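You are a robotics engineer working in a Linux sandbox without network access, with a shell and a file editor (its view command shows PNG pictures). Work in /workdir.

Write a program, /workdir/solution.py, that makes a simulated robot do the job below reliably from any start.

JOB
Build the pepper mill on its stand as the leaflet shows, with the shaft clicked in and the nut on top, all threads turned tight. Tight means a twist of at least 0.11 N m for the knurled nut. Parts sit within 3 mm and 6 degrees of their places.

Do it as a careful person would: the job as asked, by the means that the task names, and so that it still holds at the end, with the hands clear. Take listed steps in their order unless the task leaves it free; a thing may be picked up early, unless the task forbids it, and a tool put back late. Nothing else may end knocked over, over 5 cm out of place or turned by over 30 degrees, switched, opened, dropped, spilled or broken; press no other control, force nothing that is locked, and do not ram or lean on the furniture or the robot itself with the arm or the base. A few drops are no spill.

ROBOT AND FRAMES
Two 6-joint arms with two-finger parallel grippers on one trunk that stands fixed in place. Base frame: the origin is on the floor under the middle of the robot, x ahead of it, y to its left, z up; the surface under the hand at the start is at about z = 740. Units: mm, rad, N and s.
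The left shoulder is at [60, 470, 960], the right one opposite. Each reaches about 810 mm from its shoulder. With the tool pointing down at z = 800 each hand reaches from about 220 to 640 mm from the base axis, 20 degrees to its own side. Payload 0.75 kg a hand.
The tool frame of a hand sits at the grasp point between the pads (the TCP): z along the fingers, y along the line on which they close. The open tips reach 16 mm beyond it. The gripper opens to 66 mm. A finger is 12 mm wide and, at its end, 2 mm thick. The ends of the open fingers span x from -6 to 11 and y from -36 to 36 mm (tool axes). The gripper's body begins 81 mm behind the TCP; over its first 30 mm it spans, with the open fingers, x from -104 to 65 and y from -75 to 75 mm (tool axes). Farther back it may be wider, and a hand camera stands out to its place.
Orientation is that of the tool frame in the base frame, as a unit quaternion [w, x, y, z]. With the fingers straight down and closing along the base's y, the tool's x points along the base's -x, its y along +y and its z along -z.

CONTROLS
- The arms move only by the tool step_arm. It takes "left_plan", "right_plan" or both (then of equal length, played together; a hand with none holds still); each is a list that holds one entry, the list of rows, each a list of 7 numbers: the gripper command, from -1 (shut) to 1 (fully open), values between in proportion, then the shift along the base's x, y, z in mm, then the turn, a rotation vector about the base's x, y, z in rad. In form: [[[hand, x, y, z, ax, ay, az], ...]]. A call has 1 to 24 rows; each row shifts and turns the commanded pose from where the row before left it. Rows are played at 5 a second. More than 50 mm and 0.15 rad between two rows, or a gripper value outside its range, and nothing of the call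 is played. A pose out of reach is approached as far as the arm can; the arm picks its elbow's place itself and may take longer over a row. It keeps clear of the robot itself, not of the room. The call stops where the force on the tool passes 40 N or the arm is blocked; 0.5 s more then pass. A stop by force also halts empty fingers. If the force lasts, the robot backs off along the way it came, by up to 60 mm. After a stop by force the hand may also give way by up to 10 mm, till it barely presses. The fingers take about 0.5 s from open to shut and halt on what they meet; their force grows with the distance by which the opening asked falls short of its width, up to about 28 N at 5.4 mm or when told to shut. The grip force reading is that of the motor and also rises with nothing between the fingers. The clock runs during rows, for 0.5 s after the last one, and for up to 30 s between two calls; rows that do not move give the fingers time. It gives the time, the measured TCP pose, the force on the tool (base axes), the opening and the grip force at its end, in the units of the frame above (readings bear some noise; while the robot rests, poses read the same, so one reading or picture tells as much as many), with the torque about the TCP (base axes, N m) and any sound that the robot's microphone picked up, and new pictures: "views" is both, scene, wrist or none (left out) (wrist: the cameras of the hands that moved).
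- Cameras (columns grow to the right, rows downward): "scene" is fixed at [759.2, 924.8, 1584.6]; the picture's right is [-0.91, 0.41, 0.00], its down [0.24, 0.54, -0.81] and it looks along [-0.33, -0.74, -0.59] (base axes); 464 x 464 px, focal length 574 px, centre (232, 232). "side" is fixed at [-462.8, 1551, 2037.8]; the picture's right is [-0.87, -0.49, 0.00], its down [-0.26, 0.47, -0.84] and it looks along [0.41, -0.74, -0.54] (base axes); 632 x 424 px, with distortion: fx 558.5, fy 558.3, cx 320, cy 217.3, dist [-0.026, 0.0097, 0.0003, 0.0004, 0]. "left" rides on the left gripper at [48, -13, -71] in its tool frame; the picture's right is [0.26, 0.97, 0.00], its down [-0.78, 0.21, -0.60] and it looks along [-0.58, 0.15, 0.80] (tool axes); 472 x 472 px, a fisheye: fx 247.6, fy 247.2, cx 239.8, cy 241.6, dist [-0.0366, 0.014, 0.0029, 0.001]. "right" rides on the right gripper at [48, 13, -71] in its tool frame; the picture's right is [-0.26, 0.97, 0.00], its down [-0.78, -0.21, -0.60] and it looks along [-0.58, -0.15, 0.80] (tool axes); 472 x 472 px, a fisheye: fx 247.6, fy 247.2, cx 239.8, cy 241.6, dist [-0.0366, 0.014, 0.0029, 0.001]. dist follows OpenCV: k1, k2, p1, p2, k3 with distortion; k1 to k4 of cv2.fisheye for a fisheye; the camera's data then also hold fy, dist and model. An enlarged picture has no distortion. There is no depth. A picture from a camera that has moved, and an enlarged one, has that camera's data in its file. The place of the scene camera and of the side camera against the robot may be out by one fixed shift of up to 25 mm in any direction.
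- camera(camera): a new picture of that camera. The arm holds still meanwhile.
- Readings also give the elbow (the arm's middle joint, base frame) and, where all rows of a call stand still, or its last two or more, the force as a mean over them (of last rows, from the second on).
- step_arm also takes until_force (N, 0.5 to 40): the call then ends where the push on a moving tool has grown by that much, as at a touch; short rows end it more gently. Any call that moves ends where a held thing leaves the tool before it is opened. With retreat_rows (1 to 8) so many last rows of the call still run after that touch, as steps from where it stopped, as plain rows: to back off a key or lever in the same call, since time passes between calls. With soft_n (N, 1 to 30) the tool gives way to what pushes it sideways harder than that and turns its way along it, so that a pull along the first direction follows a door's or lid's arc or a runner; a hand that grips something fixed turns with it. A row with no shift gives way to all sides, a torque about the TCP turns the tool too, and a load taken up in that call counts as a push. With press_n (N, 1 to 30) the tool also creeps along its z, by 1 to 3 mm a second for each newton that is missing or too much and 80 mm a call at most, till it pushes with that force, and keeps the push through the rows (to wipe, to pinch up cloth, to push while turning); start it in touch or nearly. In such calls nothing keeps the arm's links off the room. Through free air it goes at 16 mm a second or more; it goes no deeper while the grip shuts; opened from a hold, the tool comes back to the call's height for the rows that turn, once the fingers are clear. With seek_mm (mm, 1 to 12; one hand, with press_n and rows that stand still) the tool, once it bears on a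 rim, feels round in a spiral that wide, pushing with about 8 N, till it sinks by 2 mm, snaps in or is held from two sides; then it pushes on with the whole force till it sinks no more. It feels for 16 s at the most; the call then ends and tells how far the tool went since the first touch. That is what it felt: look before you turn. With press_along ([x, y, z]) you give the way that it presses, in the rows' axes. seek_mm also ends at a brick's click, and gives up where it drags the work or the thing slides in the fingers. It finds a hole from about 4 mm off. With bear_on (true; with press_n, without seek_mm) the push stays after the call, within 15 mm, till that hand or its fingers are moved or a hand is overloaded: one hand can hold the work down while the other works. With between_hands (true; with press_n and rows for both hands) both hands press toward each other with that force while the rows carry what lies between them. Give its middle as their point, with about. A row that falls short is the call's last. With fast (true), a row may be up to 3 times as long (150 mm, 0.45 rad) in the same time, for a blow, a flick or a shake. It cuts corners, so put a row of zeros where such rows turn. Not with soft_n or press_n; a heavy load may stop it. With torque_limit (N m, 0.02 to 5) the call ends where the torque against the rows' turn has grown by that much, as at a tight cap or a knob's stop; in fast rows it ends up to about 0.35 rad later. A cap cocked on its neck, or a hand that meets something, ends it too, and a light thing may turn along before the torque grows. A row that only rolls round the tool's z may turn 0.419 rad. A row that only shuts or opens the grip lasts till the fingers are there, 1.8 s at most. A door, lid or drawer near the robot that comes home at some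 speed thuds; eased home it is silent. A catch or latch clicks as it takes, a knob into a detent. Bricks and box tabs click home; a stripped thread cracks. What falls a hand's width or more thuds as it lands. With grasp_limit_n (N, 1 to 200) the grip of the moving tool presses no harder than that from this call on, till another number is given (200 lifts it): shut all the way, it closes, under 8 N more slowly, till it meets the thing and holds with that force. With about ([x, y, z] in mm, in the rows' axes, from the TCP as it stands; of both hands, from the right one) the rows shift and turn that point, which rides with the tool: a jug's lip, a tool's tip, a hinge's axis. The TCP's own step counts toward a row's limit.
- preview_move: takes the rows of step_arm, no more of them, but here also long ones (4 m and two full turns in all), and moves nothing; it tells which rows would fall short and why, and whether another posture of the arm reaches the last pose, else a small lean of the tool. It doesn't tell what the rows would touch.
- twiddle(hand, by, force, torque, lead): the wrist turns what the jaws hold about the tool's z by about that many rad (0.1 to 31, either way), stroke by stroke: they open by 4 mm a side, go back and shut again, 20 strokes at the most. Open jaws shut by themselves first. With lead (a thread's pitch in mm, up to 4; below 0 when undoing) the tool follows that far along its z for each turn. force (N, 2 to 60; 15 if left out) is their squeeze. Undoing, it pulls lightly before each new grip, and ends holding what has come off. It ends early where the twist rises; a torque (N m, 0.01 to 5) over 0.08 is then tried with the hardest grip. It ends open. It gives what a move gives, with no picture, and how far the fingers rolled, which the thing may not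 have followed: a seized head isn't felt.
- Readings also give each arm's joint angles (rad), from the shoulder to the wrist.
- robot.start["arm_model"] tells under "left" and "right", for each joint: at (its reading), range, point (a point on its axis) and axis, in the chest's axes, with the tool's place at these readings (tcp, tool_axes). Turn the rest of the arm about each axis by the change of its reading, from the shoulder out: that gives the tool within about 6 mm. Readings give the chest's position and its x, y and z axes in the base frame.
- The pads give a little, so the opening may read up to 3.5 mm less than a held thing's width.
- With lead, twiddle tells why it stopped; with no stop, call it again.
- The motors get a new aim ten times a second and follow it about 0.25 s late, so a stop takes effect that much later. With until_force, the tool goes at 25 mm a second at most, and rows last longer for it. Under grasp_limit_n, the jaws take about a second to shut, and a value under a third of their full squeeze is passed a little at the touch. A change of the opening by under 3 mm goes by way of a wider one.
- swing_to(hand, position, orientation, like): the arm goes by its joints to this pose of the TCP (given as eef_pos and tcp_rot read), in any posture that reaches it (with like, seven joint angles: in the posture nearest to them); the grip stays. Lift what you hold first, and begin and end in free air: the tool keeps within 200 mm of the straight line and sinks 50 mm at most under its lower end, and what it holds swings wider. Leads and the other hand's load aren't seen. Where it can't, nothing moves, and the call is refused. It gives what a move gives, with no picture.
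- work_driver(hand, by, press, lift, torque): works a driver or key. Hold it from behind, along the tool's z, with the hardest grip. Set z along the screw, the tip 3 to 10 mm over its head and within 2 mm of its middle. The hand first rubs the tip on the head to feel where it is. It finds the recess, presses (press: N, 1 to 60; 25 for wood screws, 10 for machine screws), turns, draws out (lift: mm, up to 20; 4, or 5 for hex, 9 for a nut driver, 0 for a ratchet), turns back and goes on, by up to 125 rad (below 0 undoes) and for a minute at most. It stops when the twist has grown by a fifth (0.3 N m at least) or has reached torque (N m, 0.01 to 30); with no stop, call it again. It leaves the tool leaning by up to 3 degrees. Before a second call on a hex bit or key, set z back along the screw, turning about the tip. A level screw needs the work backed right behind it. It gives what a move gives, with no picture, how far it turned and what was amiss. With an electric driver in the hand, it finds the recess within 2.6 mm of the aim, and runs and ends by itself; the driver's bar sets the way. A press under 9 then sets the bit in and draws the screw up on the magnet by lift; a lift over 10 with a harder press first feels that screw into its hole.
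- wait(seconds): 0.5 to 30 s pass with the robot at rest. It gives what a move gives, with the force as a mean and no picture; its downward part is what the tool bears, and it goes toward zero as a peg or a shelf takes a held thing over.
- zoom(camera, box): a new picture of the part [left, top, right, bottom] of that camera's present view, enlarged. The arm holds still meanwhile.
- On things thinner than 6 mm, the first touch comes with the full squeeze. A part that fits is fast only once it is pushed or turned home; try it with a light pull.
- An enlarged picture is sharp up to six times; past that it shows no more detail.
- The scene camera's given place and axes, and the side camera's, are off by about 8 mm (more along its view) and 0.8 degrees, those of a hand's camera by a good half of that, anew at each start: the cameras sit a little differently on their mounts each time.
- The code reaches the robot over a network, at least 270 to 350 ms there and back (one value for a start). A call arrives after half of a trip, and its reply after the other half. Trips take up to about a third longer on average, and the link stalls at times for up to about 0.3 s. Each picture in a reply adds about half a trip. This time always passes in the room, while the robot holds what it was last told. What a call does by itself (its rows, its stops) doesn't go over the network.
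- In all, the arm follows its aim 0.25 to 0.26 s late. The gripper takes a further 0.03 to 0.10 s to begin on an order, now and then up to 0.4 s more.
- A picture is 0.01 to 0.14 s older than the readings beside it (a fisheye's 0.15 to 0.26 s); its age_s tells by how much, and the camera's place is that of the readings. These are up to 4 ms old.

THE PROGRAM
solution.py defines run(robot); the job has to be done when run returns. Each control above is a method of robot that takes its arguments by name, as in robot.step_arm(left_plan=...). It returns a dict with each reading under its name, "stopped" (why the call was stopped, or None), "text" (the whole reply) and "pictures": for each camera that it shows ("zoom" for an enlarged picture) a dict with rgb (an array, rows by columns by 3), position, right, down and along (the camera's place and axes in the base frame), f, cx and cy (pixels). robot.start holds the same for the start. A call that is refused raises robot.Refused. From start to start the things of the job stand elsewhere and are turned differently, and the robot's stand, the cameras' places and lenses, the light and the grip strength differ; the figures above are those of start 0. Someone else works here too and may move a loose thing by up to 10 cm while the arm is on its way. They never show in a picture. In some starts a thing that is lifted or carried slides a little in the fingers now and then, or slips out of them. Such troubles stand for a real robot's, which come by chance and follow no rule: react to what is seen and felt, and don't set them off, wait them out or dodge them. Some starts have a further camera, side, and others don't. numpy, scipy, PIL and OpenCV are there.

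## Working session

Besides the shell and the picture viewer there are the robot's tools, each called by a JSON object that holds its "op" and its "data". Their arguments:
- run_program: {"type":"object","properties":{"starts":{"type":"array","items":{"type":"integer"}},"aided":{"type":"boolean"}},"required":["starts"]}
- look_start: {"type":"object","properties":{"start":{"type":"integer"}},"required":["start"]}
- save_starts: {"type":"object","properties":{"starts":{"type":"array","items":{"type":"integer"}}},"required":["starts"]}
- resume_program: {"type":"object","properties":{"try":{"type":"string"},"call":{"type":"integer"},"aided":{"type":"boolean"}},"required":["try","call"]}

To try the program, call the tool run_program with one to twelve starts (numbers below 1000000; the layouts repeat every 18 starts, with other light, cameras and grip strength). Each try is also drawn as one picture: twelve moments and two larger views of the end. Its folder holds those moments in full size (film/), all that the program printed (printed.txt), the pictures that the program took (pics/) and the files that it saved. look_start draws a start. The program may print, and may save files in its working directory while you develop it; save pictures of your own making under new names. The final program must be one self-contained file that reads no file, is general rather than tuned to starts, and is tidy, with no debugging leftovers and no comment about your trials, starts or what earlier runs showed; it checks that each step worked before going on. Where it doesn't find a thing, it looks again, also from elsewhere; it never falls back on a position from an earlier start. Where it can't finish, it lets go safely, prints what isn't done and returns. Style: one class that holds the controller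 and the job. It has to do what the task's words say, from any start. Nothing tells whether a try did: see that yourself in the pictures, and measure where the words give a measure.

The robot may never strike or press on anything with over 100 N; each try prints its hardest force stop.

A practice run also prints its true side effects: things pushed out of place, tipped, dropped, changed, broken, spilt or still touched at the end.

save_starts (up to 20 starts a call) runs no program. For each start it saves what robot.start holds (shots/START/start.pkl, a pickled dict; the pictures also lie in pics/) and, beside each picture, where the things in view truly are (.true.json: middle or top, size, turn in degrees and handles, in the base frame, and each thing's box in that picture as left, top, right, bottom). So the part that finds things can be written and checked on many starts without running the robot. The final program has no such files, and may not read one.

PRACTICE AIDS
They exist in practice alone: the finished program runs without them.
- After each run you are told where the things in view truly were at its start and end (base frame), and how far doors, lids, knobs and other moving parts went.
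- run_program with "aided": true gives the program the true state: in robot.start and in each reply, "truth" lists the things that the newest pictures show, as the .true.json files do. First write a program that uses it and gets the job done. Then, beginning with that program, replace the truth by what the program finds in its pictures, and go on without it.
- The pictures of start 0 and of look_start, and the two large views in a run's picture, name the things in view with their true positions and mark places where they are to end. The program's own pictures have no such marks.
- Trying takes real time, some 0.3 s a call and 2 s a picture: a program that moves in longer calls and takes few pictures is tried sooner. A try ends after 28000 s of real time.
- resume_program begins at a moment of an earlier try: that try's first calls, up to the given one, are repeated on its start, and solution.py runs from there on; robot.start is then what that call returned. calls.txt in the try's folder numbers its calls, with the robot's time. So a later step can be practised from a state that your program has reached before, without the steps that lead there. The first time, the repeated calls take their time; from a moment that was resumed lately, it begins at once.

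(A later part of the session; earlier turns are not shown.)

```bash
cd /workdir && cat src/p_put.py src/q_job.py
```

```text
    # -------------------------------------------------------------- putting a part in its place

    def shaft_seat(self):
        return self.places["shaft"] if self.built else self.places["stand"] @ shift(z=SEATS["shaft"])

    def seats(self, name):
        """The poses in which the part sits in its place, one for each way it may be turned."""
        turns = spin(2, RING[::16 if name in KEYED else 2])
        return self.shaft_seat() @ shift(z=SEATS[name] * (name != "shaft")) @ turns

    @staticmethod
    def rise(name):
        """How high over its seat a part is just clear of the stand or of the shaft's tip."""
        return 22 - SEATS[name] if name == "shaft" else SHAPES["shaft"].height - SEATS[name]

    def nearest_seat(self, name, frame):
        return max(self.seats(name), key=lambda seat: (seat[:3, :3] * frame[:3, :3]).sum())

    def on_mill(self, frame):
        """Whether a part at this pose is on the shaft, or the shaft in the stand."""
        if frame is None:
            return False
        x, y, z = (frame - self.shaft_seat())[:3, 3]
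        return np.hypot(x, y) < 20 and z < (SHAPES["shaft"].height + 2 if self.built else 12)

    def move_mill(self, change):
        for name in ["stand"] + self.built:
            self.places[name] = change @ self.places[name]

    def blockers(self, held):
        """What hides the mill: the held part at this pose, and the head."""
        shape = SCREEN if self.held.name == "shaft" else SHAPES[self.held.name]
        return [(shape, held)] + [(SHAPES["head"], self.places[name]) for name in self.built if name == "head"]

    def lookouts(self, hover, points):
        """Two poses of the hand near the hover, well apart, from which the held part hides none of the points."""
        hand, name = self.held.hand, self.held.name
        offsets = [offset for offset in ball(110, 0, 7) if np.linalg.norm(offset) > SHAPES[name].radius]
        frames = np.array([shift(*offset) @ hover for offset in sorted(offsets, key=np.linalg.norm)])
        tools, found = self.tool_for(frames), []
        usable = self.costs(hand, [tools], self.opening(hand)) < 16
        for frame, tool in zip(frames[usable], tools[usable]):
            view = dict(self.lens[hand], tool=tool, frame=tool @ self.eye(hand), opening=self.opening(hand),
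                        blockers=self.blockers(frame)[:1])
            if in_sight(view, points).all():
                found.append(tool)
                if np.linalg.norm(gap(found[0], tool)) > 50:
                    break
        if not found:
            raise RuntimeError("no view past the " + name)
        return max(found, key=lambda tool: np.linalg.norm(gap(found[0], tool))), found[0]

    def sight(self, hover):
        """Looks past the held part at the shaft's tip, or the stand's hole, and corrects where the mill stands.

        Gives whether it was there.
        """
        hand, views = self.held.hand, []
        base, shape, radius, least = ("shaft", TIP, 7, 0.125) if self.built else ("stand", HOLE, 13, 0.11)
        before = self.places[base]
        rim = apply(before, revolved(np.array([[radius], [radius / 2]]), shape.height, RING[::4]).reshape(-1, 3))
        for tool in self.lookouts(hover, rim):
            if views:
                self.line(hand, tool)
            else:
                self.travel(hand, tool)
            self.check_grip()
            views.append(self.look(hand, rim, 9))
            views[-1]["blockers"] = self.blockers(views[-1]["tool"] @ self.held.frame)
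        for across in (6, 11):
            prior = near(before, np.array([3, 3, 2]) * across / 6, np.array([0.0005, 0.0005, 0.01]))
            score, frame = refit(shape, [before], views, prior, across, across / 2)
            self.seen("sight", shape, frame, views, score, gap(before, frame))  # dev
            if score > least:
                self.move_mill(frame @ inverse(before))
                self.see_held()
                return True
        return False

    def over(self, seat):
        """How high the held part is above this pose."""
        return self.held_pose()[2, 3] - seat[2, 3]

    def stir(self, goal, radius, twist):
        """Leads the part round the goal on a spiral that widens and closes again."""
        share = np.linspace(0, 1, 23)
        spiral = revolved(radius * np.minimum(1.6 * np.sin(np.pi * share), 1), 0, 5 * np.pi * share)
        poses = [shift(*spot) @ goal @ spin(2, twist * np.sin(2 * np.pi * k)) for spot, k in zip(spiral, share)]
        self.follow(self.held.hand, self.tool_for(np.array(poses)), False)

    def lower(self, seat, height, stride, below=0.0, radii=(2, 3.5, 5)):
        """Lowers the part to this height over its seat, aiming so far below; where it catches, works it round."""
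        for radius in (0,) + radii:
            if radius:
                light = max(self.over(seat) - 4.5, height - below)
                self.stir(shift(z=light) @ seat, radius, 0.08 * (self.held.name in KEYED))
                self.report("stirred", seat)  # dev
            if not radius or self.over(seat) > height - below + 1:
                self.line(self.held.hand, self.tool_for(shift(z=height - below) @ seat), stride, False)
                self.report("lower %.0f" % height, seat)  # dev
            self.check_grip()
            if self.over(seat) < height + (1.5 if below else 2.8):
                return True
        return self.over(seat) < height + 3

    def press(self, seat):
        """Pushes the held part down on its seat, harder each time, till the shaft has clicked in."""
        for depth in (5, 10, 15):
            if not self.clicked:
                self.line(self.held.hand, self.tool_for(shift(z=-depth) @ seat), 2, False)
                self.report("press", seat)  # dev
        return self.clicked

    def bring_home(self, seat):
        """Takes a part that is on the shaft, or the shaft that is over the stand, down to its seat."""
        name = self.held.name
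        if name == "shaft":
            return self.lower(seat, 3.5, 2) and self.press(seat)
        if name == "nut":
            return self.lower(seat, THREAD_START, 2, 2.5)
        if name in BORES:
            done = self.lower(seat, 10, 8) and self.lower(seat, 0, 2, 4)
        else:
            rim = {"ring": 14, "foot": 14}.get(name, 5)
            self.lower(seat, rim + 9, 10, radii=())
            self.hold_at(shift(z=rim + 4) @ seat, 0.7)
            self.lower(seat, rim - 5, 2, radii=(2, 3.5))
            done = self.lower(seat, 0, 2, 4)
        if done and name != "spring":
            self.press(seat)
        return done

    def thread(self):
        """Brings the held part to its place; where it catches, lifts it and takes aim anew."""
        hand, name = self.held.hand, self.held.name
        rise = self.rise(name)
        for _ in range(4):
            way = self.best_target(self.seats(name), rise + 10)
            if not self.sight(shift(z=rise + (20 if name == "shaft" else 10)) @ self.seats(name)[way]):
                self.find("stand")
                self.park(OTHER[hand])
                continue
            seat = self.seats(name)[way]
            self.line(hand, self.tool_for(shift(z=rise + 8) @ seat), 8)
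            self.hold_at(shift(z=rise + 3) @ seat, 0.6 if name in (*BORES, "shaft", "nut") else 1.5)
            self.report("above", seat)  # dev
            stages = [rise - BORES[name] - depth for depth in (7, 22)] if name in BORES else []
            if all(self.lower(seat, height, 2) for height in stages if height > 0) and self.bring_home(seat):
                return
            self.line(hand, self.tool_for(shift(z=rise + 10) @ seat), 6, False)
            self.check_grip()
        raise RuntimeError("the %s does not go home" % name)

    def reseat(self, name):
        """Takes hold of a part that sits badly on the mill and brings it home, or else puts it on anew."""
        grips = self.grips_for(name, self.seats(name), 20, True)
        plan = self.plan_pick(name, self.places[name], *grips, True)
        if not np.isfinite(plan.cost):
            raise RuntimeError("no grip on the %s is within reach" % name)
        self.grasp(name, plan)
        seat = self.nearest_seat(name, self.held_pose())
        if name not in (*BORES, "shaft") or not self.bring_home(seat):
            self.line(plan.hand, shift(z=self.rise(name) + 14 - self.over(seat)) @ self.tool(plan.hand), 6, False)
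            self.check_grip()
            self.see_held()
            self.thread()

    def check_seat(self, name):
        """Measures a part that was left on the mill. Gives whether it sits right."""
        if name == "shaft" and self.clicked:
            return True
        shape, left = WINDOW_TOP if name == "window" else SHAPES[name], self.places[name]
        seat = shift(z=THREAD_START * (name == "nut")) @ self.nearest_seat(name, left)
        under = self.built[1:][-2:]
        for guess, margin in [(seat, 14), (seat, 26)] + [(left, 26)] * int(left[2, 3] > seat[2, 3] + 10):
            views = self.close_views(middle_of(shape, guess), shape.radius + margin, self.last_hand, under)
            if not views:
                raise RuntimeError("no close view of the mill")
            score, frame = pose_on_mill(name, shape, guess, views)
            self.seen("seat", name, frame, views, score, gap(seat, frame))  # dev
            enough = (0.58 if margin < 20 else 0.4) * GOOD_SCORES[name][1]
            if score > enough and likeness(name, shape, frame, views) > 0.05:
                self.places[name] = frame
                x, y, z = gap(seat, frame)[:3]
                level = lean_of(frame) < (10 if name in ("spring", "ring") else 4.5)
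                return name != "shaft" and np.hypot(x, y) < 5.5 and z < 3 and level
        self.note(name, shift(y=-60 * SIDE[self.last_hand], z=TABLE - seat[2, 3]) @ seat)
        return False

    # -------------------------------------------------------------- turning the nut

    def plan_stroke(self):
        """The hand that turns the nut farthest in one stroke, and its grips on the nut along that stroke."""
        seat, strokes = self.seats("nut")[0], []
        for hand, lean in itertools.product(HANDS, (0, -12, -24, -34, -42, -46)):
            grips = spin(2, -NUT_STEP * np.arange(96)) @ nut_grip(lean)
            smooth = np.abs(np.diff(self.joints_for(hand, seat @ grips, 1), axis=0)).max(1) < 0.36
            costs = self.costs(hand, [seat @ grips, seat @ shift(z=NUT_HOVER) @ grips], NUT_OPENING, ["nut"])[:-1]
            for limit, worth in ((9, 1), (15, 0.6)):
                for run, in ndimage.find_objects(ndimage.label(smooth & (costs < limit))[0]):
                    strokes.append((worth * min(len(grips[run]), 40) - 0.1 * costs[run].mean(), hand, grips[run][:41]))
        worth, hand, grips = max(strokes, key=lambda stroke: stroke[0], default=(0, None, None))
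        if worth < 2:
            raise RuntimeError("no hand can turn the nut")
        return hand, grips

    def see_nut(self, hand, grips):
        """Goes back along the stroke above the nut and measures it and the head. Gives the gap between them."""
        seat, head, views = self.seats("nut")[0], self.places["head"], []
        tools = seat @ shift(z=NUT_HOVER) @ grips[::-1]
        self.travel(hand, tools[0])
        self.set_jaws(hand, NUT_OPENING)
        for leg in [tools[:1]] + np.array_split(tools[1:], 2):
            self.follow(hand, leg)
            views.append(self.look(hand, apply(seat, [0, 0, -5]), 36))
        score, nut = refit(SHAPES["nut"], [seat @ shift(z=2)], views, near(seat @ shift(z=2), 5, 0.005), 9, 6)
        self.seen("nut", "nut", nut, views, score, gap(seat, nut))  # dev
        if score < 0.4 * GOOD_SCORES["nut"][1]:
            raise RuntimeError("the nut is not on the shaft")
        head = shift(*(nut - seat)[:2, 3]) @ head
        views = [dict(view, blockers=[(SHAPES["nut"], nut)]) for view in views]
        score, head = refit(SHAPES["head"], [head], views, near(head, (0.7, 0.7, 4), 0.003), 1, 5)
        self.seen("head", "head", head, views, score, gap(self.places["head"], head))  # dev
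        self.move_mill(shift(*(nut - seat)[:2, 3], (head - self.places["head"])[2, 3]))
        return max(nut[2, 3] - self.seats("nut")[0][2, 3], 0)

    def twists(self, hand, tools):
        """Leads the fingers along a stroke, a stretch at a time, and yields the twist read after each."""
        for stretch in np.array_split(tools[1:], (len(tools) + 2) // 4):
            if self.follow(hand, stretch, False):
                raise RuntimeError("the hand was stopped as it turned the nut")
            yield self.reading[hand + "_torque"][2]

    def screw(self, hand, grips, height):
        """Turns the nut down from this height, stroke by stroke. Gives whether it was felt to get tight.

        The joints' friction shows in the twist, so each reading is set against those of the strokes before.
        """
        seat, turns = self.seats("nut")[0], np.arange(len(grips)) * NUT_STEP / (2 * np.pi)
        tools = seat @ shift(z=NUT_HOVER) @ grips
        usual, strain = [list(self.twists(hand, tools))], 0.0
        for done in np.arange(0, height / THREAD_PITCH + 2.5, turns[-1]):
            way_back = tools[-2::-1]
            tools = np.array([seat @ shift(z=max(height - THREAD_PITCH * (done + turn), 0)) @ grip
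                              for turn, grip in zip(turns, grips)])
            self.follow(hand, way_back)
            self.line(hand, tools[0], 7)
            self.settle(hand, tools[0], 1.0, tries=16)
            self.where(hand, "nut grip", tools[0])  # dev
            if abs(self.set_jaws(hand, 0) - GRIPS["nut"][0]) > 4:
                raise RuntimeError("the nut is not between the fingers")
            expected = np.median(usual, axis=0)
            usual.append([])
            for twist, free in zip(self.twists(hand, shift(z=-2) @ tools), expected):
                usual[-1].append(twist)
                strain = max(strain + twist - free - 0.045, 0)
                if strain > 0.28:
                    break
            self.say("stroke %.1f" % done, np.round(usual[-1] - expected[:len(usual[-1])], 2), "strain %.2f" % strain, self.nut_state(hand))  # dev
            self.set_jaws(hand, NUT_OPENING)
            if strain > 0.28:
                return True
        return False

    def tighten(self):
        """Screws the nut down on the head till it is tight."""
        hand, grips = self.plan_stroke()
        self.say("stroke plan", hand, len(grips), 180 - lean_of(grips[0]))  # dev
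        self.park(OTHER[hand])
        height = self.see_nut(hand, grips)
        for attempt in range(3):
            felt = self.screw(hand, grips, height)
            self.line(hand, shift(z=NUT_HOVER) @ self.tool(hand), 7)
            height = self.see_nut(hand, grips)
            self.checkpoint("screwed%d" % attempt)  # dev
            if height < 2 and (felt or attempt):
                return hand, grips[len(grips) // 2]
        raise RuntimeError("the nut does not get tight")

    def press_mill(self, hand, grip):
        """Presses on top of the nut with the shut fingertips, so that the shaft is clicked in at the end."""
        top = self.seats("nut")[0] @ shift(z=SHAPES["nut"].height - NUT_BITE) @ grip
        self.travel(hand, shift(z=14) @ top)
        self.set_jaws(hand, 0)
        for _ in range(4):
            self.settle(hand, shift(z=4) @ top, tries=3)
            for depth in (3, 6, 9, 12, 15):
                self.line(hand, shift(z=-depth) @ top, 2, False)
                self.say("press", depth, self.clicked, self.nut_state(hand))  # dev
                if self.clicked and depth > 3:
                    break
            self.line(hand, shift(z=12) @ top, 3, False)
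            if self.clicked:
                return
        raise RuntimeError("the shaft is not clicked in")

    # -------------------------------------------------------------- the job

    def recover(self):
        """After a step has gone wrong: sets down what is still held and gets the fingers clear."""
        if self.held is None:
            return
        self.call("wait", seconds=0.5)
        hand, name, frame = self.held.hand, self.held.name, self.held_pose()
        if self.gripping() and not self.on_mill(frame) and frame[2, 3] > TABLE + STAND:
            with contextlib.suppress(RuntimeError, StopIteration):
                rests = (shift(*spot) @ spin(2, RING[::2]) for spot in self.free_spots(name, frame)[:40])
                self.set_down(next(targets for targets in rests
                                   if np.isfinite(self.put_costs(hand, name, self.tool_for(targets), 40).min())))
                return
            with contextlib.suppress(RuntimeError):
                self.check_grip()
                self.travel(hand, self.tool_for(shift(z=35) @ self.held.source))
                self.line(hand, self.tool_for(self.held.source), 4, False)
            frame = self.held_pose()
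        self.let_go()
        if np.linalg.norm((frame - self.shaft_seat())[:2, 3]) < 30:
            self.places[name] = frame if self.on_mill(frame) else self.nearest_seat(name, frame)
        else:
            self.note(name, shift(z=TABLE - lowest(SHAPES[name], frame)) @ frame)

    def build_in(self, name):
        """Puts one part in its place and checks that it sits there."""
        troubles, self.tried = ["it does not sit right"], []
        for _ in range(12):
            try:
                self.recover()
                if self.on_mill(self.places.get(name)) and self.check_seat(name):
                    seat = self.nearest_seat(name, self.places[name])
                    self.note(name, None)
                    self.places[name] = seat
                    self.built.append(name)
                    self.checkpoint("put_" + name)  # dev
                    return
                if self.on_mill(self.places.get(name)):
                    self.reseat(name)
                else:
                    self.fetch(name)
                    self.checkpoint("held_" + name)  # dev
                    self.thread()
                self.let_go()
            except RuntimeError as trouble:
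                troubles.append(str(trouble))
                self.say("TROUBLE", trouble)  # dev
                if troubles.count(troubles[-1]) > (1 if "nowhere" in troubles[-1] else 4):
                    break
        raise RuntimeError("the %s is not in its place (%s)" % (name, troubles[-1]))

    def fasten(self):
        """Turns the nut tight and presses the mill home; a nut that has come off is put on again."""
        for attempts_left in (3, 2, 1, 0):
            self.build_in("nut")
            try:
                return self.press_mill(*self.tighten())
            except RuntimeError as trouble:
                self.say("TROUBLE", trouble)  # dev
                if not attempts_left:
                    raise
            self.stand_clear()
            self.built.remove("nut")

    def stand_clear(self):
        """Lets go of all things and parks both arms."""
        self.recover()
        for hand in HANDS:
            if self.grip[hand] < 0:
                self.set_jaws(hand, NUT_OPENING)
            self.park(hand)

    def prepare(self):
        """Finds the stand and makes sure of the parts that were seen only faintly."""
        self.survey()
        self.checkpoint("ready")  # dev
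        self.find("stand")
        for name in SEATS:
            sighting = share_out(self.sightings).get(name)
            if sighting is None or sighting.score < 0.7:
                with contextlib.suppress(RuntimeError):
                    self.find(name)

    def build(self):
        """Does the whole job, or says what is left undone."""
        try:
            self.prepare()
            for name in list(SEATS)[:-1]:
                self.build_in(name)
            self.fasten()
            print("The mill is built, its nut is tight and its shaft is clicked in.")
        except (RuntimeError, ValueError) as trouble:
            self.say(traceback.format_exc())  # dev
            missing = ", ".join(name for name in SEATS if name not in self.built) or "nothing"
            print("Not done: %s. Still to put on: %s. The nut may not be tight." % (trouble, missing))
        with contextlib.suppress(RuntimeError, ValueError):
            self.stand_clear()
```

```bash
cd /workdir && cat src/m_ctl.py src/n_plan.py
```

```text
# ------------------------------------------------------------------ the controller and the job

SAFE_HEIGHT = 1040.0
PARK = np.array([-0.04, -0.38, 1.82, 0.0, 1.7, -0.04])
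TOUR = np.array([
    [-0.61, -0.14, 1.78, 0.68, 1.46, 1.59], [0.25, -0.04, 1.92, 0.82, 0.53, 2.11],
    [0.49, 0.27, 1.35, 0.52, 1.12, 2.16], [0.83, 0.31, 1.28, 0.47, 1.23, 2.12],
    [0.29, 0.16, 1.27, 0.87, 1.68, 1.66], [0.81, -0.02, 1.43, -0.11, 1.34, 0.26],
    [0.92, 0.23, 1.23, 0.08, 1.61, -0.88], [1.08, 0.38, 1.23, -0.75, 1.8, -1.29],
    [0.56, 0.19, 1.35, -0.34, 1.65, -1.44], [0.18, -0.23, 1.76, -0.2, 1.73, -1.03],
    [0.18, -0.06, 1.52, 0.04, 1.6, -0.48]])


class PepperMill:
    """Drives both arms, looks for the parts and builds the mill."""

    def __init__(self, robot):
        self.robot = robot
        self.reading = robot.start
        self.errors = {h: np.zeros(len(ERROR_SPREAD)) for h in HANDS}
        self.aim = {h: self.read_tool(h) for h in HANDS}
        self.drift = {h: np.zeros((2, 6)) for h in HANDS}
        self.grip = {h: 1.0 for h in HANDS}
        self.lens = {h: robot.start["pictures"][h] for h in HANDS}
        self.mount = {h: inverse(self.read_tool(h)) @ camera_frame(self.lens[h]) for h in HANDS}
        self.wood = {}
        self.ground = None
        self.table_level = TABLE
        self.sightings = []
        self.places = {}
        self.built = []
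        self.held = None
        self.tried = []
        self.last_hand = "left"
        self.clicked = False

    # -------------------------------------------------------------- readings

    def call(self, control, **arguments):
        try:
            reply = getattr(self.robot, control)(**arguments)
        except self.robot.Refused as reason:
            raise RuntimeError("%s was refused: %s" % (control, reason)) from reason
        if "left_eef_pos" in reply:
            self.reading = reply
        for sound in re.findall(r"\b(snap|pop)\b", reply["text"]):
            self.clicked = sound == "snap"
        return reply

    def joints(self, hand):
        return np.delete(self.reading[hand + "_joint angles"], 2)

    def read_tool(self, hand):
        turn = Rotation.from_quat(np.roll(self.reading[hand + "_tcp_rot"], -1))
        return pose(self.reading[hand + "_eef_pos"], turn.as_rotvec())

    def opening(self, hand):
        return self.reading[hand + "_opening"]

    def tool_at(self, hand, q):
        """Where the fingers truly are when the joints read q."""
        return forward(hand, true_joints(hand, q, self.errors[hand]))

    def tool(self, hand):
        q = self.joints(hand)
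        return self.tool_at(hand, q) @ inverse(forward(hand, q)) @ self.read_tool(hand)

    def joints_for(self, hand, tool, flip=None):
        """The joint readings at which the fingers truly are at these poses."""
        flip = flip or (1 if self.joints(hand)[4] > 0 else -1)
        true = solve_joints(hand, tool, flip)
        return 2 * true - true_joints(hand, true, self.errors[hand])

    # -------------------------------------------------------------- moving

    def play(self, hand, aims, **options):
        """Commands these poses, one a row. Gives why the arm stopped short, if it did."""
        rows = []
        for aim in aims:
            step = gap(self.aim[hand], aim)
            count = int(max(np.linalg.norm(step[:3]) / 48, np.linalg.norm(step[3:]) / 0.145)) + 1
            rows += [[self.grip[hand], *(step / count).tolist()]] * count
            self.aim[hand] = aim
        for first in range(0, len(rows), 24):
            reply = self.call("step_arm", **{hand + "_plan": [rows[first:first + 24]]}, **options)
            if reply["stopped"] or "out of reach" in reply["text"]:
                return self.halted(hand, reply["stopped"] or "out of reach")
        return None

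    def command_joints(self, hand, q):
        aim = forward(hand, q)
        reply = self.call("swing_to", hand=hand, position=aim[:3, 3].tolist(),
                          orientation=np.roll(Rotation.from_matrix(aim[:3, :3]).as_quat(), 1).tolist(),
                          like=np.insert(q, 2, 0).tolist())
        self.aim[hand] = aim
        return reply["stopped"]

    def halted(self, hand, reason):
        """After a stop the robot keeps an aim of its own: commands the pose that holds the arm where it is."""
        q = self.joints(hand) - dead_band(hand, self.joints(hand))[0]
        self.aim[hand] = forward(hand, q)
        with contextlib.suppress(RuntimeError):
            self.command_joints(hand, q)
        if self.held and "left the tool" in reason:
            raise RuntimeError("the %s has slipped out of the fingers" % self.held.name)
        return reason

    def follow(self, hand, tools, free=True):
        """Leads the fingers through these poses, making up for each joint's sag and friction."""
        here = self.joints_for(hand, self.tool(hand))
        path = self.joints_for(hand, np.asarray(tools))
        if not np.isfinite(path).all():
            raise RuntimeError("a pose is out of reach")
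        read = solve_joints(hand, self.read_tool(hand), np.sign(here[4]))
        path = read + wrap(np.vstack([here, path]) - here)
        way = np.clip(np.diff(path, axis=0) / 0.0008, -1, 1)
        way = np.vstack([way[:1], way])
        middle, half = dead_band(hand, path)
        drift = self.drift[hand]
        command = path - middle + way * half - (drift[0] * (1 - way) + drift[1] * (1 + way)) / 2
        stopped = self.play(hand, forward(hand, command[0 if len(tools) > 1 else 1:]))
        if free and not stopped:
            miss = wrap(self.joints_for(hand, self.tool(hand)) - here - (path[-1] - read))
            learnt = 0.5 * np.clip(miss, -0.012, 0.012) * np.maximum([-way[-1], way[-1]], 0)
            self.drift[hand] = np.clip(drift + learnt, -0.02, 0.02)
        return stopped

    def line(self, hand, goal, stride=14.0, free=True):
        start = self.tool(hand)
        step = gap(start, goal)
        count = int(max(np.linalg.norm(step[:3]), 150 * np.linalg.norm(step[3:])) / stride) + 1
        return self.follow(hand, between(start, goal, count), free)

    def settle(self, hand, goal, within=0.8, point=(0, 0, 0), tries=12, upright=0.6):
        """Closes in on the goal till the point (in the tool's frame) is within so many mm.

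        A miss in height counts with the factor upright. As the joints stick and slip, each try asks a little less.
        """
        for ease in 1 + 0.15 * np.arange(tries):
            tool = self.tool(hand)
            miss = (apply(goal, point) - apply(tool, point)) * [1, 1, upright]
            if np.linalg.norm(miss) < within * ease and np.linalg.norm(gap(tool, goal)[3:]) < 0.012 * ease:
                return True
            if self.line(hand, goal):
                break
        return False

    def swing(self, hand, q):
        """Goes straight by the joints to these readings."""
        start = self.joints(hand)
        count = int(np.abs((q - start) * [1.6, 1.6, 1.2, 0.8, 0.8, 0.8]).max()) + 1
        for leg in np.linspace(start, q, count + 1)[1:]:
            middle, half = dead_band(hand, leg)
            leg = leg - middle + half * np.clip((q - start) / 0.03, -1, 1)
            try:
                stopped = self.command_joints(hand, leg)
            except RuntimeError:
                stopped = self.play(hand, forward(hand, np.linspace(self.joints(hand), leg, 13)[1:]))
            if stopped:
                return self.halted(hand, stopped)
        self.drift[hand] *= 0.5
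        return None

    def set_jaws(self, hand, opening, **options):
        self.grip[hand] = float(np.clip(2 * opening / MAX_OPENING - 1, -1, 1))
        self.play(hand, [self.aim[hand]] * 2, **options)
        return self.opening(hand)

    # -------------------------------------------------------------- looking

    def register(self, view):
        """Gives a view the true place of its camera and of its hand."""
        hand = view["hand"]
        view["frame"] = true_camera(view, self.errors[hand])
        view["tool"] = view["frame"] @ inverse(self.eye(hand))
        view["wood"] = self.wood.get(hand)
        return view

    def eye(self, hand):
        """The camera's pose in the frame of the fingers."""
        return nudged(self.mount[hand], self.errors[hand][11:])

    def look(self, hand, points=None, margin=0.0):
        """A picture from this hand; enlarged to these points and so many mm round them, if given."""
        if points is None:
            view = dict(self.call("camera", camera=hand)["pictures"][hand])
        else:
            lens = dict(self.lens[hand], frame=self.tool(hand) @ self.eye(hand))
            points = np.reshape(points, (-1, 3))
            around = (points[:, None] + margin * np.vstack([np.eye(3), -np.eye(3)])).reshape(-1, 3)
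            pixels = project(lens, around)
            size = lens["rgb"].shape[0]
            half = np.clip(np.ptp(pixels, axis=0).max() / 2, 36, 150)
            middle = np.clip((pixels.min(0) + pixels.max(0)) / 2, half, size - half)
            box = [int(round(v)) for v in (*(middle - half), *(middle + half))]
            view = dict(self.call("zoom", camera=hand, box=box)["pictures"]["zoom"])
        view.update(hand=hand, q=self.joints(hand), read=camera_frame(view), opening=self.opening(hand))
        return self.register(view)

    def free_hands(self):
        return [OTHER[self.held.hand]] if self.held else HANDS

    def outlines(self, names):
        return [(SCREEN if name == "shaft" else SHAPES[name], self.places[name]) for name in names]

    def look_down(self, spot, margin):
        """An enlarged picture of the table round the spot, from a safe height."""
        target = np.array([spot[0], spot[1], TABLE + 10])
        rim = target + revolved(margin, 0, RING[::8])
        options = []
        for hand in self.free_hands():
            inward = unit((shoulder_of(hand) - target) * [1, 1, 0])
            for heading, lean, back in itertools.product(RING[::4], (8, 20, 32), (0, 60, 120, 180, 240)):
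                tool = hand_turn(heading, lean)
                tool[:3, 3] = target + back * inward - apply(tool, self.eye(hand)[:3, 3])
                tool[2, 3] = SAFE_HEIGHT
                q = self.joints_for(hand, tool, 1)
                if within_range(q) and q[4] > 0.4:
                    view = dict(self.lens[hand], tool=tool, frame=tool @ self.eye(hand), opening=self.opening(hand))
                    travel = np.abs(q - self.joints(hand)).sum()
                    options.append((back / 40 + 0.3 * travel - 20 * in_sight(view, rim).mean(), hand, q))
        if not options:
            raise RuntimeError("no view of the table at %.0f, %.0f" % tuple(spot[:2]))
        _, hand, q = min(options, key=lambda option: option[0])
        self.park(OTHER[hand])
        self.go(hand, q)
        return dict(self.look(hand, rim), blockers=self.outlines(self.built))

    def go(self, hand, q):
        """Goes to a posture high above the table."""
        if self.ground:
            self.travel(hand, self.tool_at(hand, q))
        elif self.swing(hand, q):
            raise RuntimeError("the arm was stopped on its way")

    def park(self, hand):
        if np.abs(self.joints(hand) - PARK).max() > 0.1:
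            self.go(hand, PARK)

    def calibrate(self):
        """Finds both arms' joint errors from pictures of the table taken in many postures."""
        views = []
        for hand in HANDS:
            self.play(hand, [shift(z=max(0, SAFE_HEIGHT + 20 - self.aim[hand][2, 3])) @ self.aim[hand]])
            self.park(hand)
        for hand in HANDS:
            for q in TOUR:
                self.swing(hand, q)
                views.append(self.look(hand))
            self.park(hand)
        for view in views:
            view["free"] = free_pixels(view)
        self.errors = adjust_arms(views, feature_tracks(views))
        for hand in HANDS:
            self.wood[hand] = np.median([table_tone(self.register(v)) for v in views if v["hand"] == hand], axis=0)
        return [self.register(view) for view in views]

    # -------------------------------------------------------------- planning

    def clearance(self, hand, q, spheres, ignored=()):
        """How far the arm keeps from all things in each posture, in units of its doubt."""
        _, fore, wrist, tool = links(hand, true_joints(hand, q, self.errors[hand]))
        share = np.linspace(0, 1, 6)[:, None]
        points = np.concatenate([apply(tool, spheres[:, :3]),
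                                 fore[:, None, :3, 3] * share + wrist[:, None, :3, 3] * (1 - share)], 1)
        radius, doubt = np.vstack([spheres[:, 3:], [[40, 4]] * len(share)]).T
        body = (from_body(apply(forward(hand, q), spheres[:, :3])) - 1.35 * spheres[:, 3]).min(1) / 4
        return np.minimum(((self.distance(points, ignored) - radius) / doubt).min(1), body)

    def distance(self, points, ignored=(), boards=True):
        """How far each point lies from the nearest thing, up to 90 mm."""
        flat = points.reshape(-1, 3)
        nearest = np.minimum(flat[:, 2] - self.ground.levels[cell_of(flat)] - (self.table_level - TABLE), 90)
        x, y, z = flat.T.copy()
        obstacles = [(board, self.table_level - TABLE) for board in self.ground.boards[0 if boards else 2:]]
        obstacles += [(obstacle, 0) for name, frame in self.places.items() if name not in ignored
                      for obstacle in part_obstacles(name, frame)]
        for obstacle, rise in obstacles:
            low, high = obstacle.low - 90, obstacle.high + 90
            close = np.flatnonzero((z < high[2]) & (y > low[1]) & (y < high[1]) & (x > low[0]) & (x < high[0]))
            nearest[close] = np.minimum(nearest[close], distance_to(obstacle, flat[close] - rise * UP))
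        return nearest.reshape(points.shape[:-1])

    def costs(self, hand, path, opening, ignored=()):
        """How awkward or tight each of many ways is; the first axis of path runs along the ways."""
        q = self.joints_for(hand, np.array(path), 1)
        cost = posture_cost(q).max(0) + np.nan_to_num(np.abs(np.diff(q, axis=0)) ** 2).sum((0, -1))
        spheres, room = hand_spheres(opening), np.full(cost.shape, 30.0)
        for postures in q[np.argsort([tools[..., 2, 3].mean() for tools in path])]:
            free = (cost < 20) & (room > 0.5)
            if free.any():
                room[free] = np.minimum(room[free], self.clearance(hand, postures[free], spheres, ignored))
        return np.where((cost < 20) & (room > 0.5), cost + 6 / np.maximum(room, 0.5), np.inf)

    def put_costs(self, hand, name, tools, rise):
        """The same for lowering a part by rise to these poses of the hand and leaving it there."""
        path = [tools @ shift(z=-45)] + [shift(z=z) @ tools for z in (0, rise / 2, rise)]
        return self.costs(hand, path, GRIPS[name][0] + 8, [name])

    def grips_for(self, name, targets, rise, final):
        """All grips on a part, and for each hand what it costs to set it down so at the best of the targets."""
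        way_costs, ways = (np.array(column) for column in zip(*grips_on(name, final)))
        grips = spin(2, RING[::16 if name == "shaft" else 2])[:, None] @ ways
        tools = targets[:, None, None] @ (grips if final and name in KEYED else grips[:1])
        way_costs = np.broadcast_to(way_costs, grips.shape[:2])
        return grips, {hand: way_costs + self.put_costs(hand, name, tools, rise).min(0) for hand in HANDS}

    def plan_pick(self, name, source, grips, put_costs, on_mill=False):
        """The best way to take a part from this pose: its cost, the hand, the part's pose and the grip on it."""
        if name == "shaft" and lean_of(source) > 60:
            source = source @ spin(2, np.arctan2(source[2, 1], source[2, 0]))
        sources = [source] + [source @ shift(z=SHAPES[name].height) @ spin(0, np.pi)] * (name == "spring")
        plans = []
        for opening, hand, frame in itertools.product(openings_for(name, source), HANDS, sources):
            if any(plan.opening > opening and np.isfinite(plan.cost) for plan in plans):
                break
            total = put_costs[hand].copy()
            usable = np.isfinite(total)
            if usable.any():
                tools, tall = frame @ grips[usable], on_mill or name == "shaft"
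                path = [backed_off(tools, distance, tall) for distance in (0, 25, HOVER)]
                total[usable] += self.costs(hand, path, opening, [name])
                for tool in self.tried:
                    total[usable] += 4 * (np.abs((path[0] - tool) * [20, 20, 20, 1]).max((1, 2)) < 5)
            best = np.unravel_index(total.argmin(), total.shape)
            plans.append(SimpleNamespace(cost=total[best], hand=hand, frame=frame, grip=grips[best],
                                         opening=opening, on_mill=on_mill))
        return min(plans, key=lambda plan: plan.cost)

    def free_spots(self, name, source):
        """Level places on the table or a board that are clear of all things, the handiest first."""
        inner = cv2.erode(self.ground.table.astype(np.uint8), disc(SHAPES[name].radius + 40)) > 0
        spots = CELLS[::12, ::12][inner[::12, ::12]]
        rims = spots[:, None] + revolved(SHAPES[name].radius + 14, 0, RING[::4])
        on_board = np.min([distance_to(board, rims) for board in self.ground.boards[:2]], axis=0) < 0
        spots[:, 2] = self.table_level + BOARD * on_board[:, 0]
        circles = revolved(np.array([[0], [22], [45]]) + SHAPES[name].radius / 2, 11, RING[::4]).reshape(-1, 3)
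        roomy = self.distance(spots[:, None] + circles, [name], False).min(1) > 10
        spots = spots[(on_board.all(1) | ~on_board.any(1)) & roomy & (self.ground.levels[cell_of(spots)] == TABLE)]
        handy = np.r_[400, self.places["stand"][1, 3] / 2]
        return sorted(spots, key=lambda s: np.linalg.norm(s[:2] - handy) + 0.4 * np.linalg.norm(s[:2] - source[:2, 3]))

    def plan_relay(self, name, source, onward):
        """A place to move the part to, upright or else lying, from which a grip for the onward move is open.

        Gives the plan for taking it and the poses in which it may be set down.
        """
        shape, spots = SHAPES[name], self.free_spots(name, source)[:40]
        flat = spin(1, np.radians(96.5 if name == "shaft" else 90))
        upright = [(np.eye(4), RING[::2], spots, 5)] * int(lean_of(source) < 140)
        lying = [(spin(2, bearing) @ flat, RING[::32], spots[::4], 2) for bearing in RING[::4]]
        for attitudes in (upright, lying):
            options = []
            for turn, spins, places, wanted in attitudes:
                for spot in places:
                    rest = shift(*(spot - [*middle_of(shape, turn)[:2], lowest(shape, turn)])) @ turn
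                    if self.distance(apply(rest, [0, 0, shape.height]) + 30 * UP, [name]) < 15:
                        continue
                    plan = self.plan_pick(name, source, *self.grips_for(name, rest @ spin(2, spins), 40, False))
                    if np.isfinite(plan.cost):
                        cost = self.plan_pick(name, rest, *onward).cost
                        options.append((plan.cost + min(cost, 100), plan, rest @ spin(2, RING[::2])))
                        wanted -= np.isfinite(cost)
                    if wanted == 0:
                        break
            if options:
                return min(options, key=lambda option: option[0])[1:]
            if name == "shaft":
                onward = self.grips_for(name, shift(*spots[0]) @ spin(2, RING[::2]), 40, False)
        raise RuntimeError("no grip on the %s is within reach" % name)

    def travel(self, hand, goal):
        """Takes the hand to the goal through free air, no higher than it has to go."""
        spheres, ignored = hand_spheres(self.opening(hand)), []
        if self.held and self.held.hand == hand:
            spheres, ignored = np.vstack([spheres, part_spheres(self.held.name, self.held.frame)]), [self.held.name]
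        ends = np.array([self.tool(hand), goal])
        first, last = self.joints(hand), self.joints_for(hand, goal, 1)
        if not within_range(last, 0.03):
            raise RuntimeError("a pose is out of reach")
        stops = [[], []]
        for options, end in zip(stops, ends):
            inward = unit((shoulder_of(hand) - end[:3, 3]) * [1, 1, 0])
            for rise, back in itertools.product((40, 90, 150, 220, 290), (0, 70, 140)):
                q = self.joints_for(hand, shift(*(rise * UP + back * inward)) @ end, 1)
                if within_range(q) and end[2, 3] + rise < SAFE_HEIGHT + 110:
                    options.append((rise + back, [q]))
            options.append((0, []))
        routes = sorted(((a + b + 60 * len(up + down), [first] + up + down + [last])
                         for (a, up), (b, down) in itertools.product(*stops)), key=lambda route: route[0])
        at_ends = np.minimum(0.75 * self.clearance(hand, np.array([first, last]), spheres, ignored), 8)
        known = {}

        def margin(a, b):
            if (id(a), id(b)) not in known:
                path = np.linspace(a, b, int(np.abs(a - b).max() / 0.03) + 4)
                places = forward(hand, path)[:, :3, 3]
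                away = [np.linalg.norm(places - end, axis=1) for end in forward(hand, [first, last])[:, :3, 3]]
                needed = np.minimum(np.minimum(at_ends[0] + away[0] / 15, at_ends[1] + away[1] / 15), 8)
                known[id(a), id(b)] = (self.clearance(hand, path, spheres, ignored) - needed).min()
            return known[id(a), id(b)]

        route = next((r for _, r in routes if all(margin(a, b) > 0 for a, b in itertools.pairwise(r))), None)
        route = route or max((r for _, r in routes), key=lambda r: min(margin(*leg) for leg in itertools.pairwise(r)))
        for q in route[1:]:
            if self.swing(hand, q):
                raise RuntimeError("the arm was stopped on its way")
```

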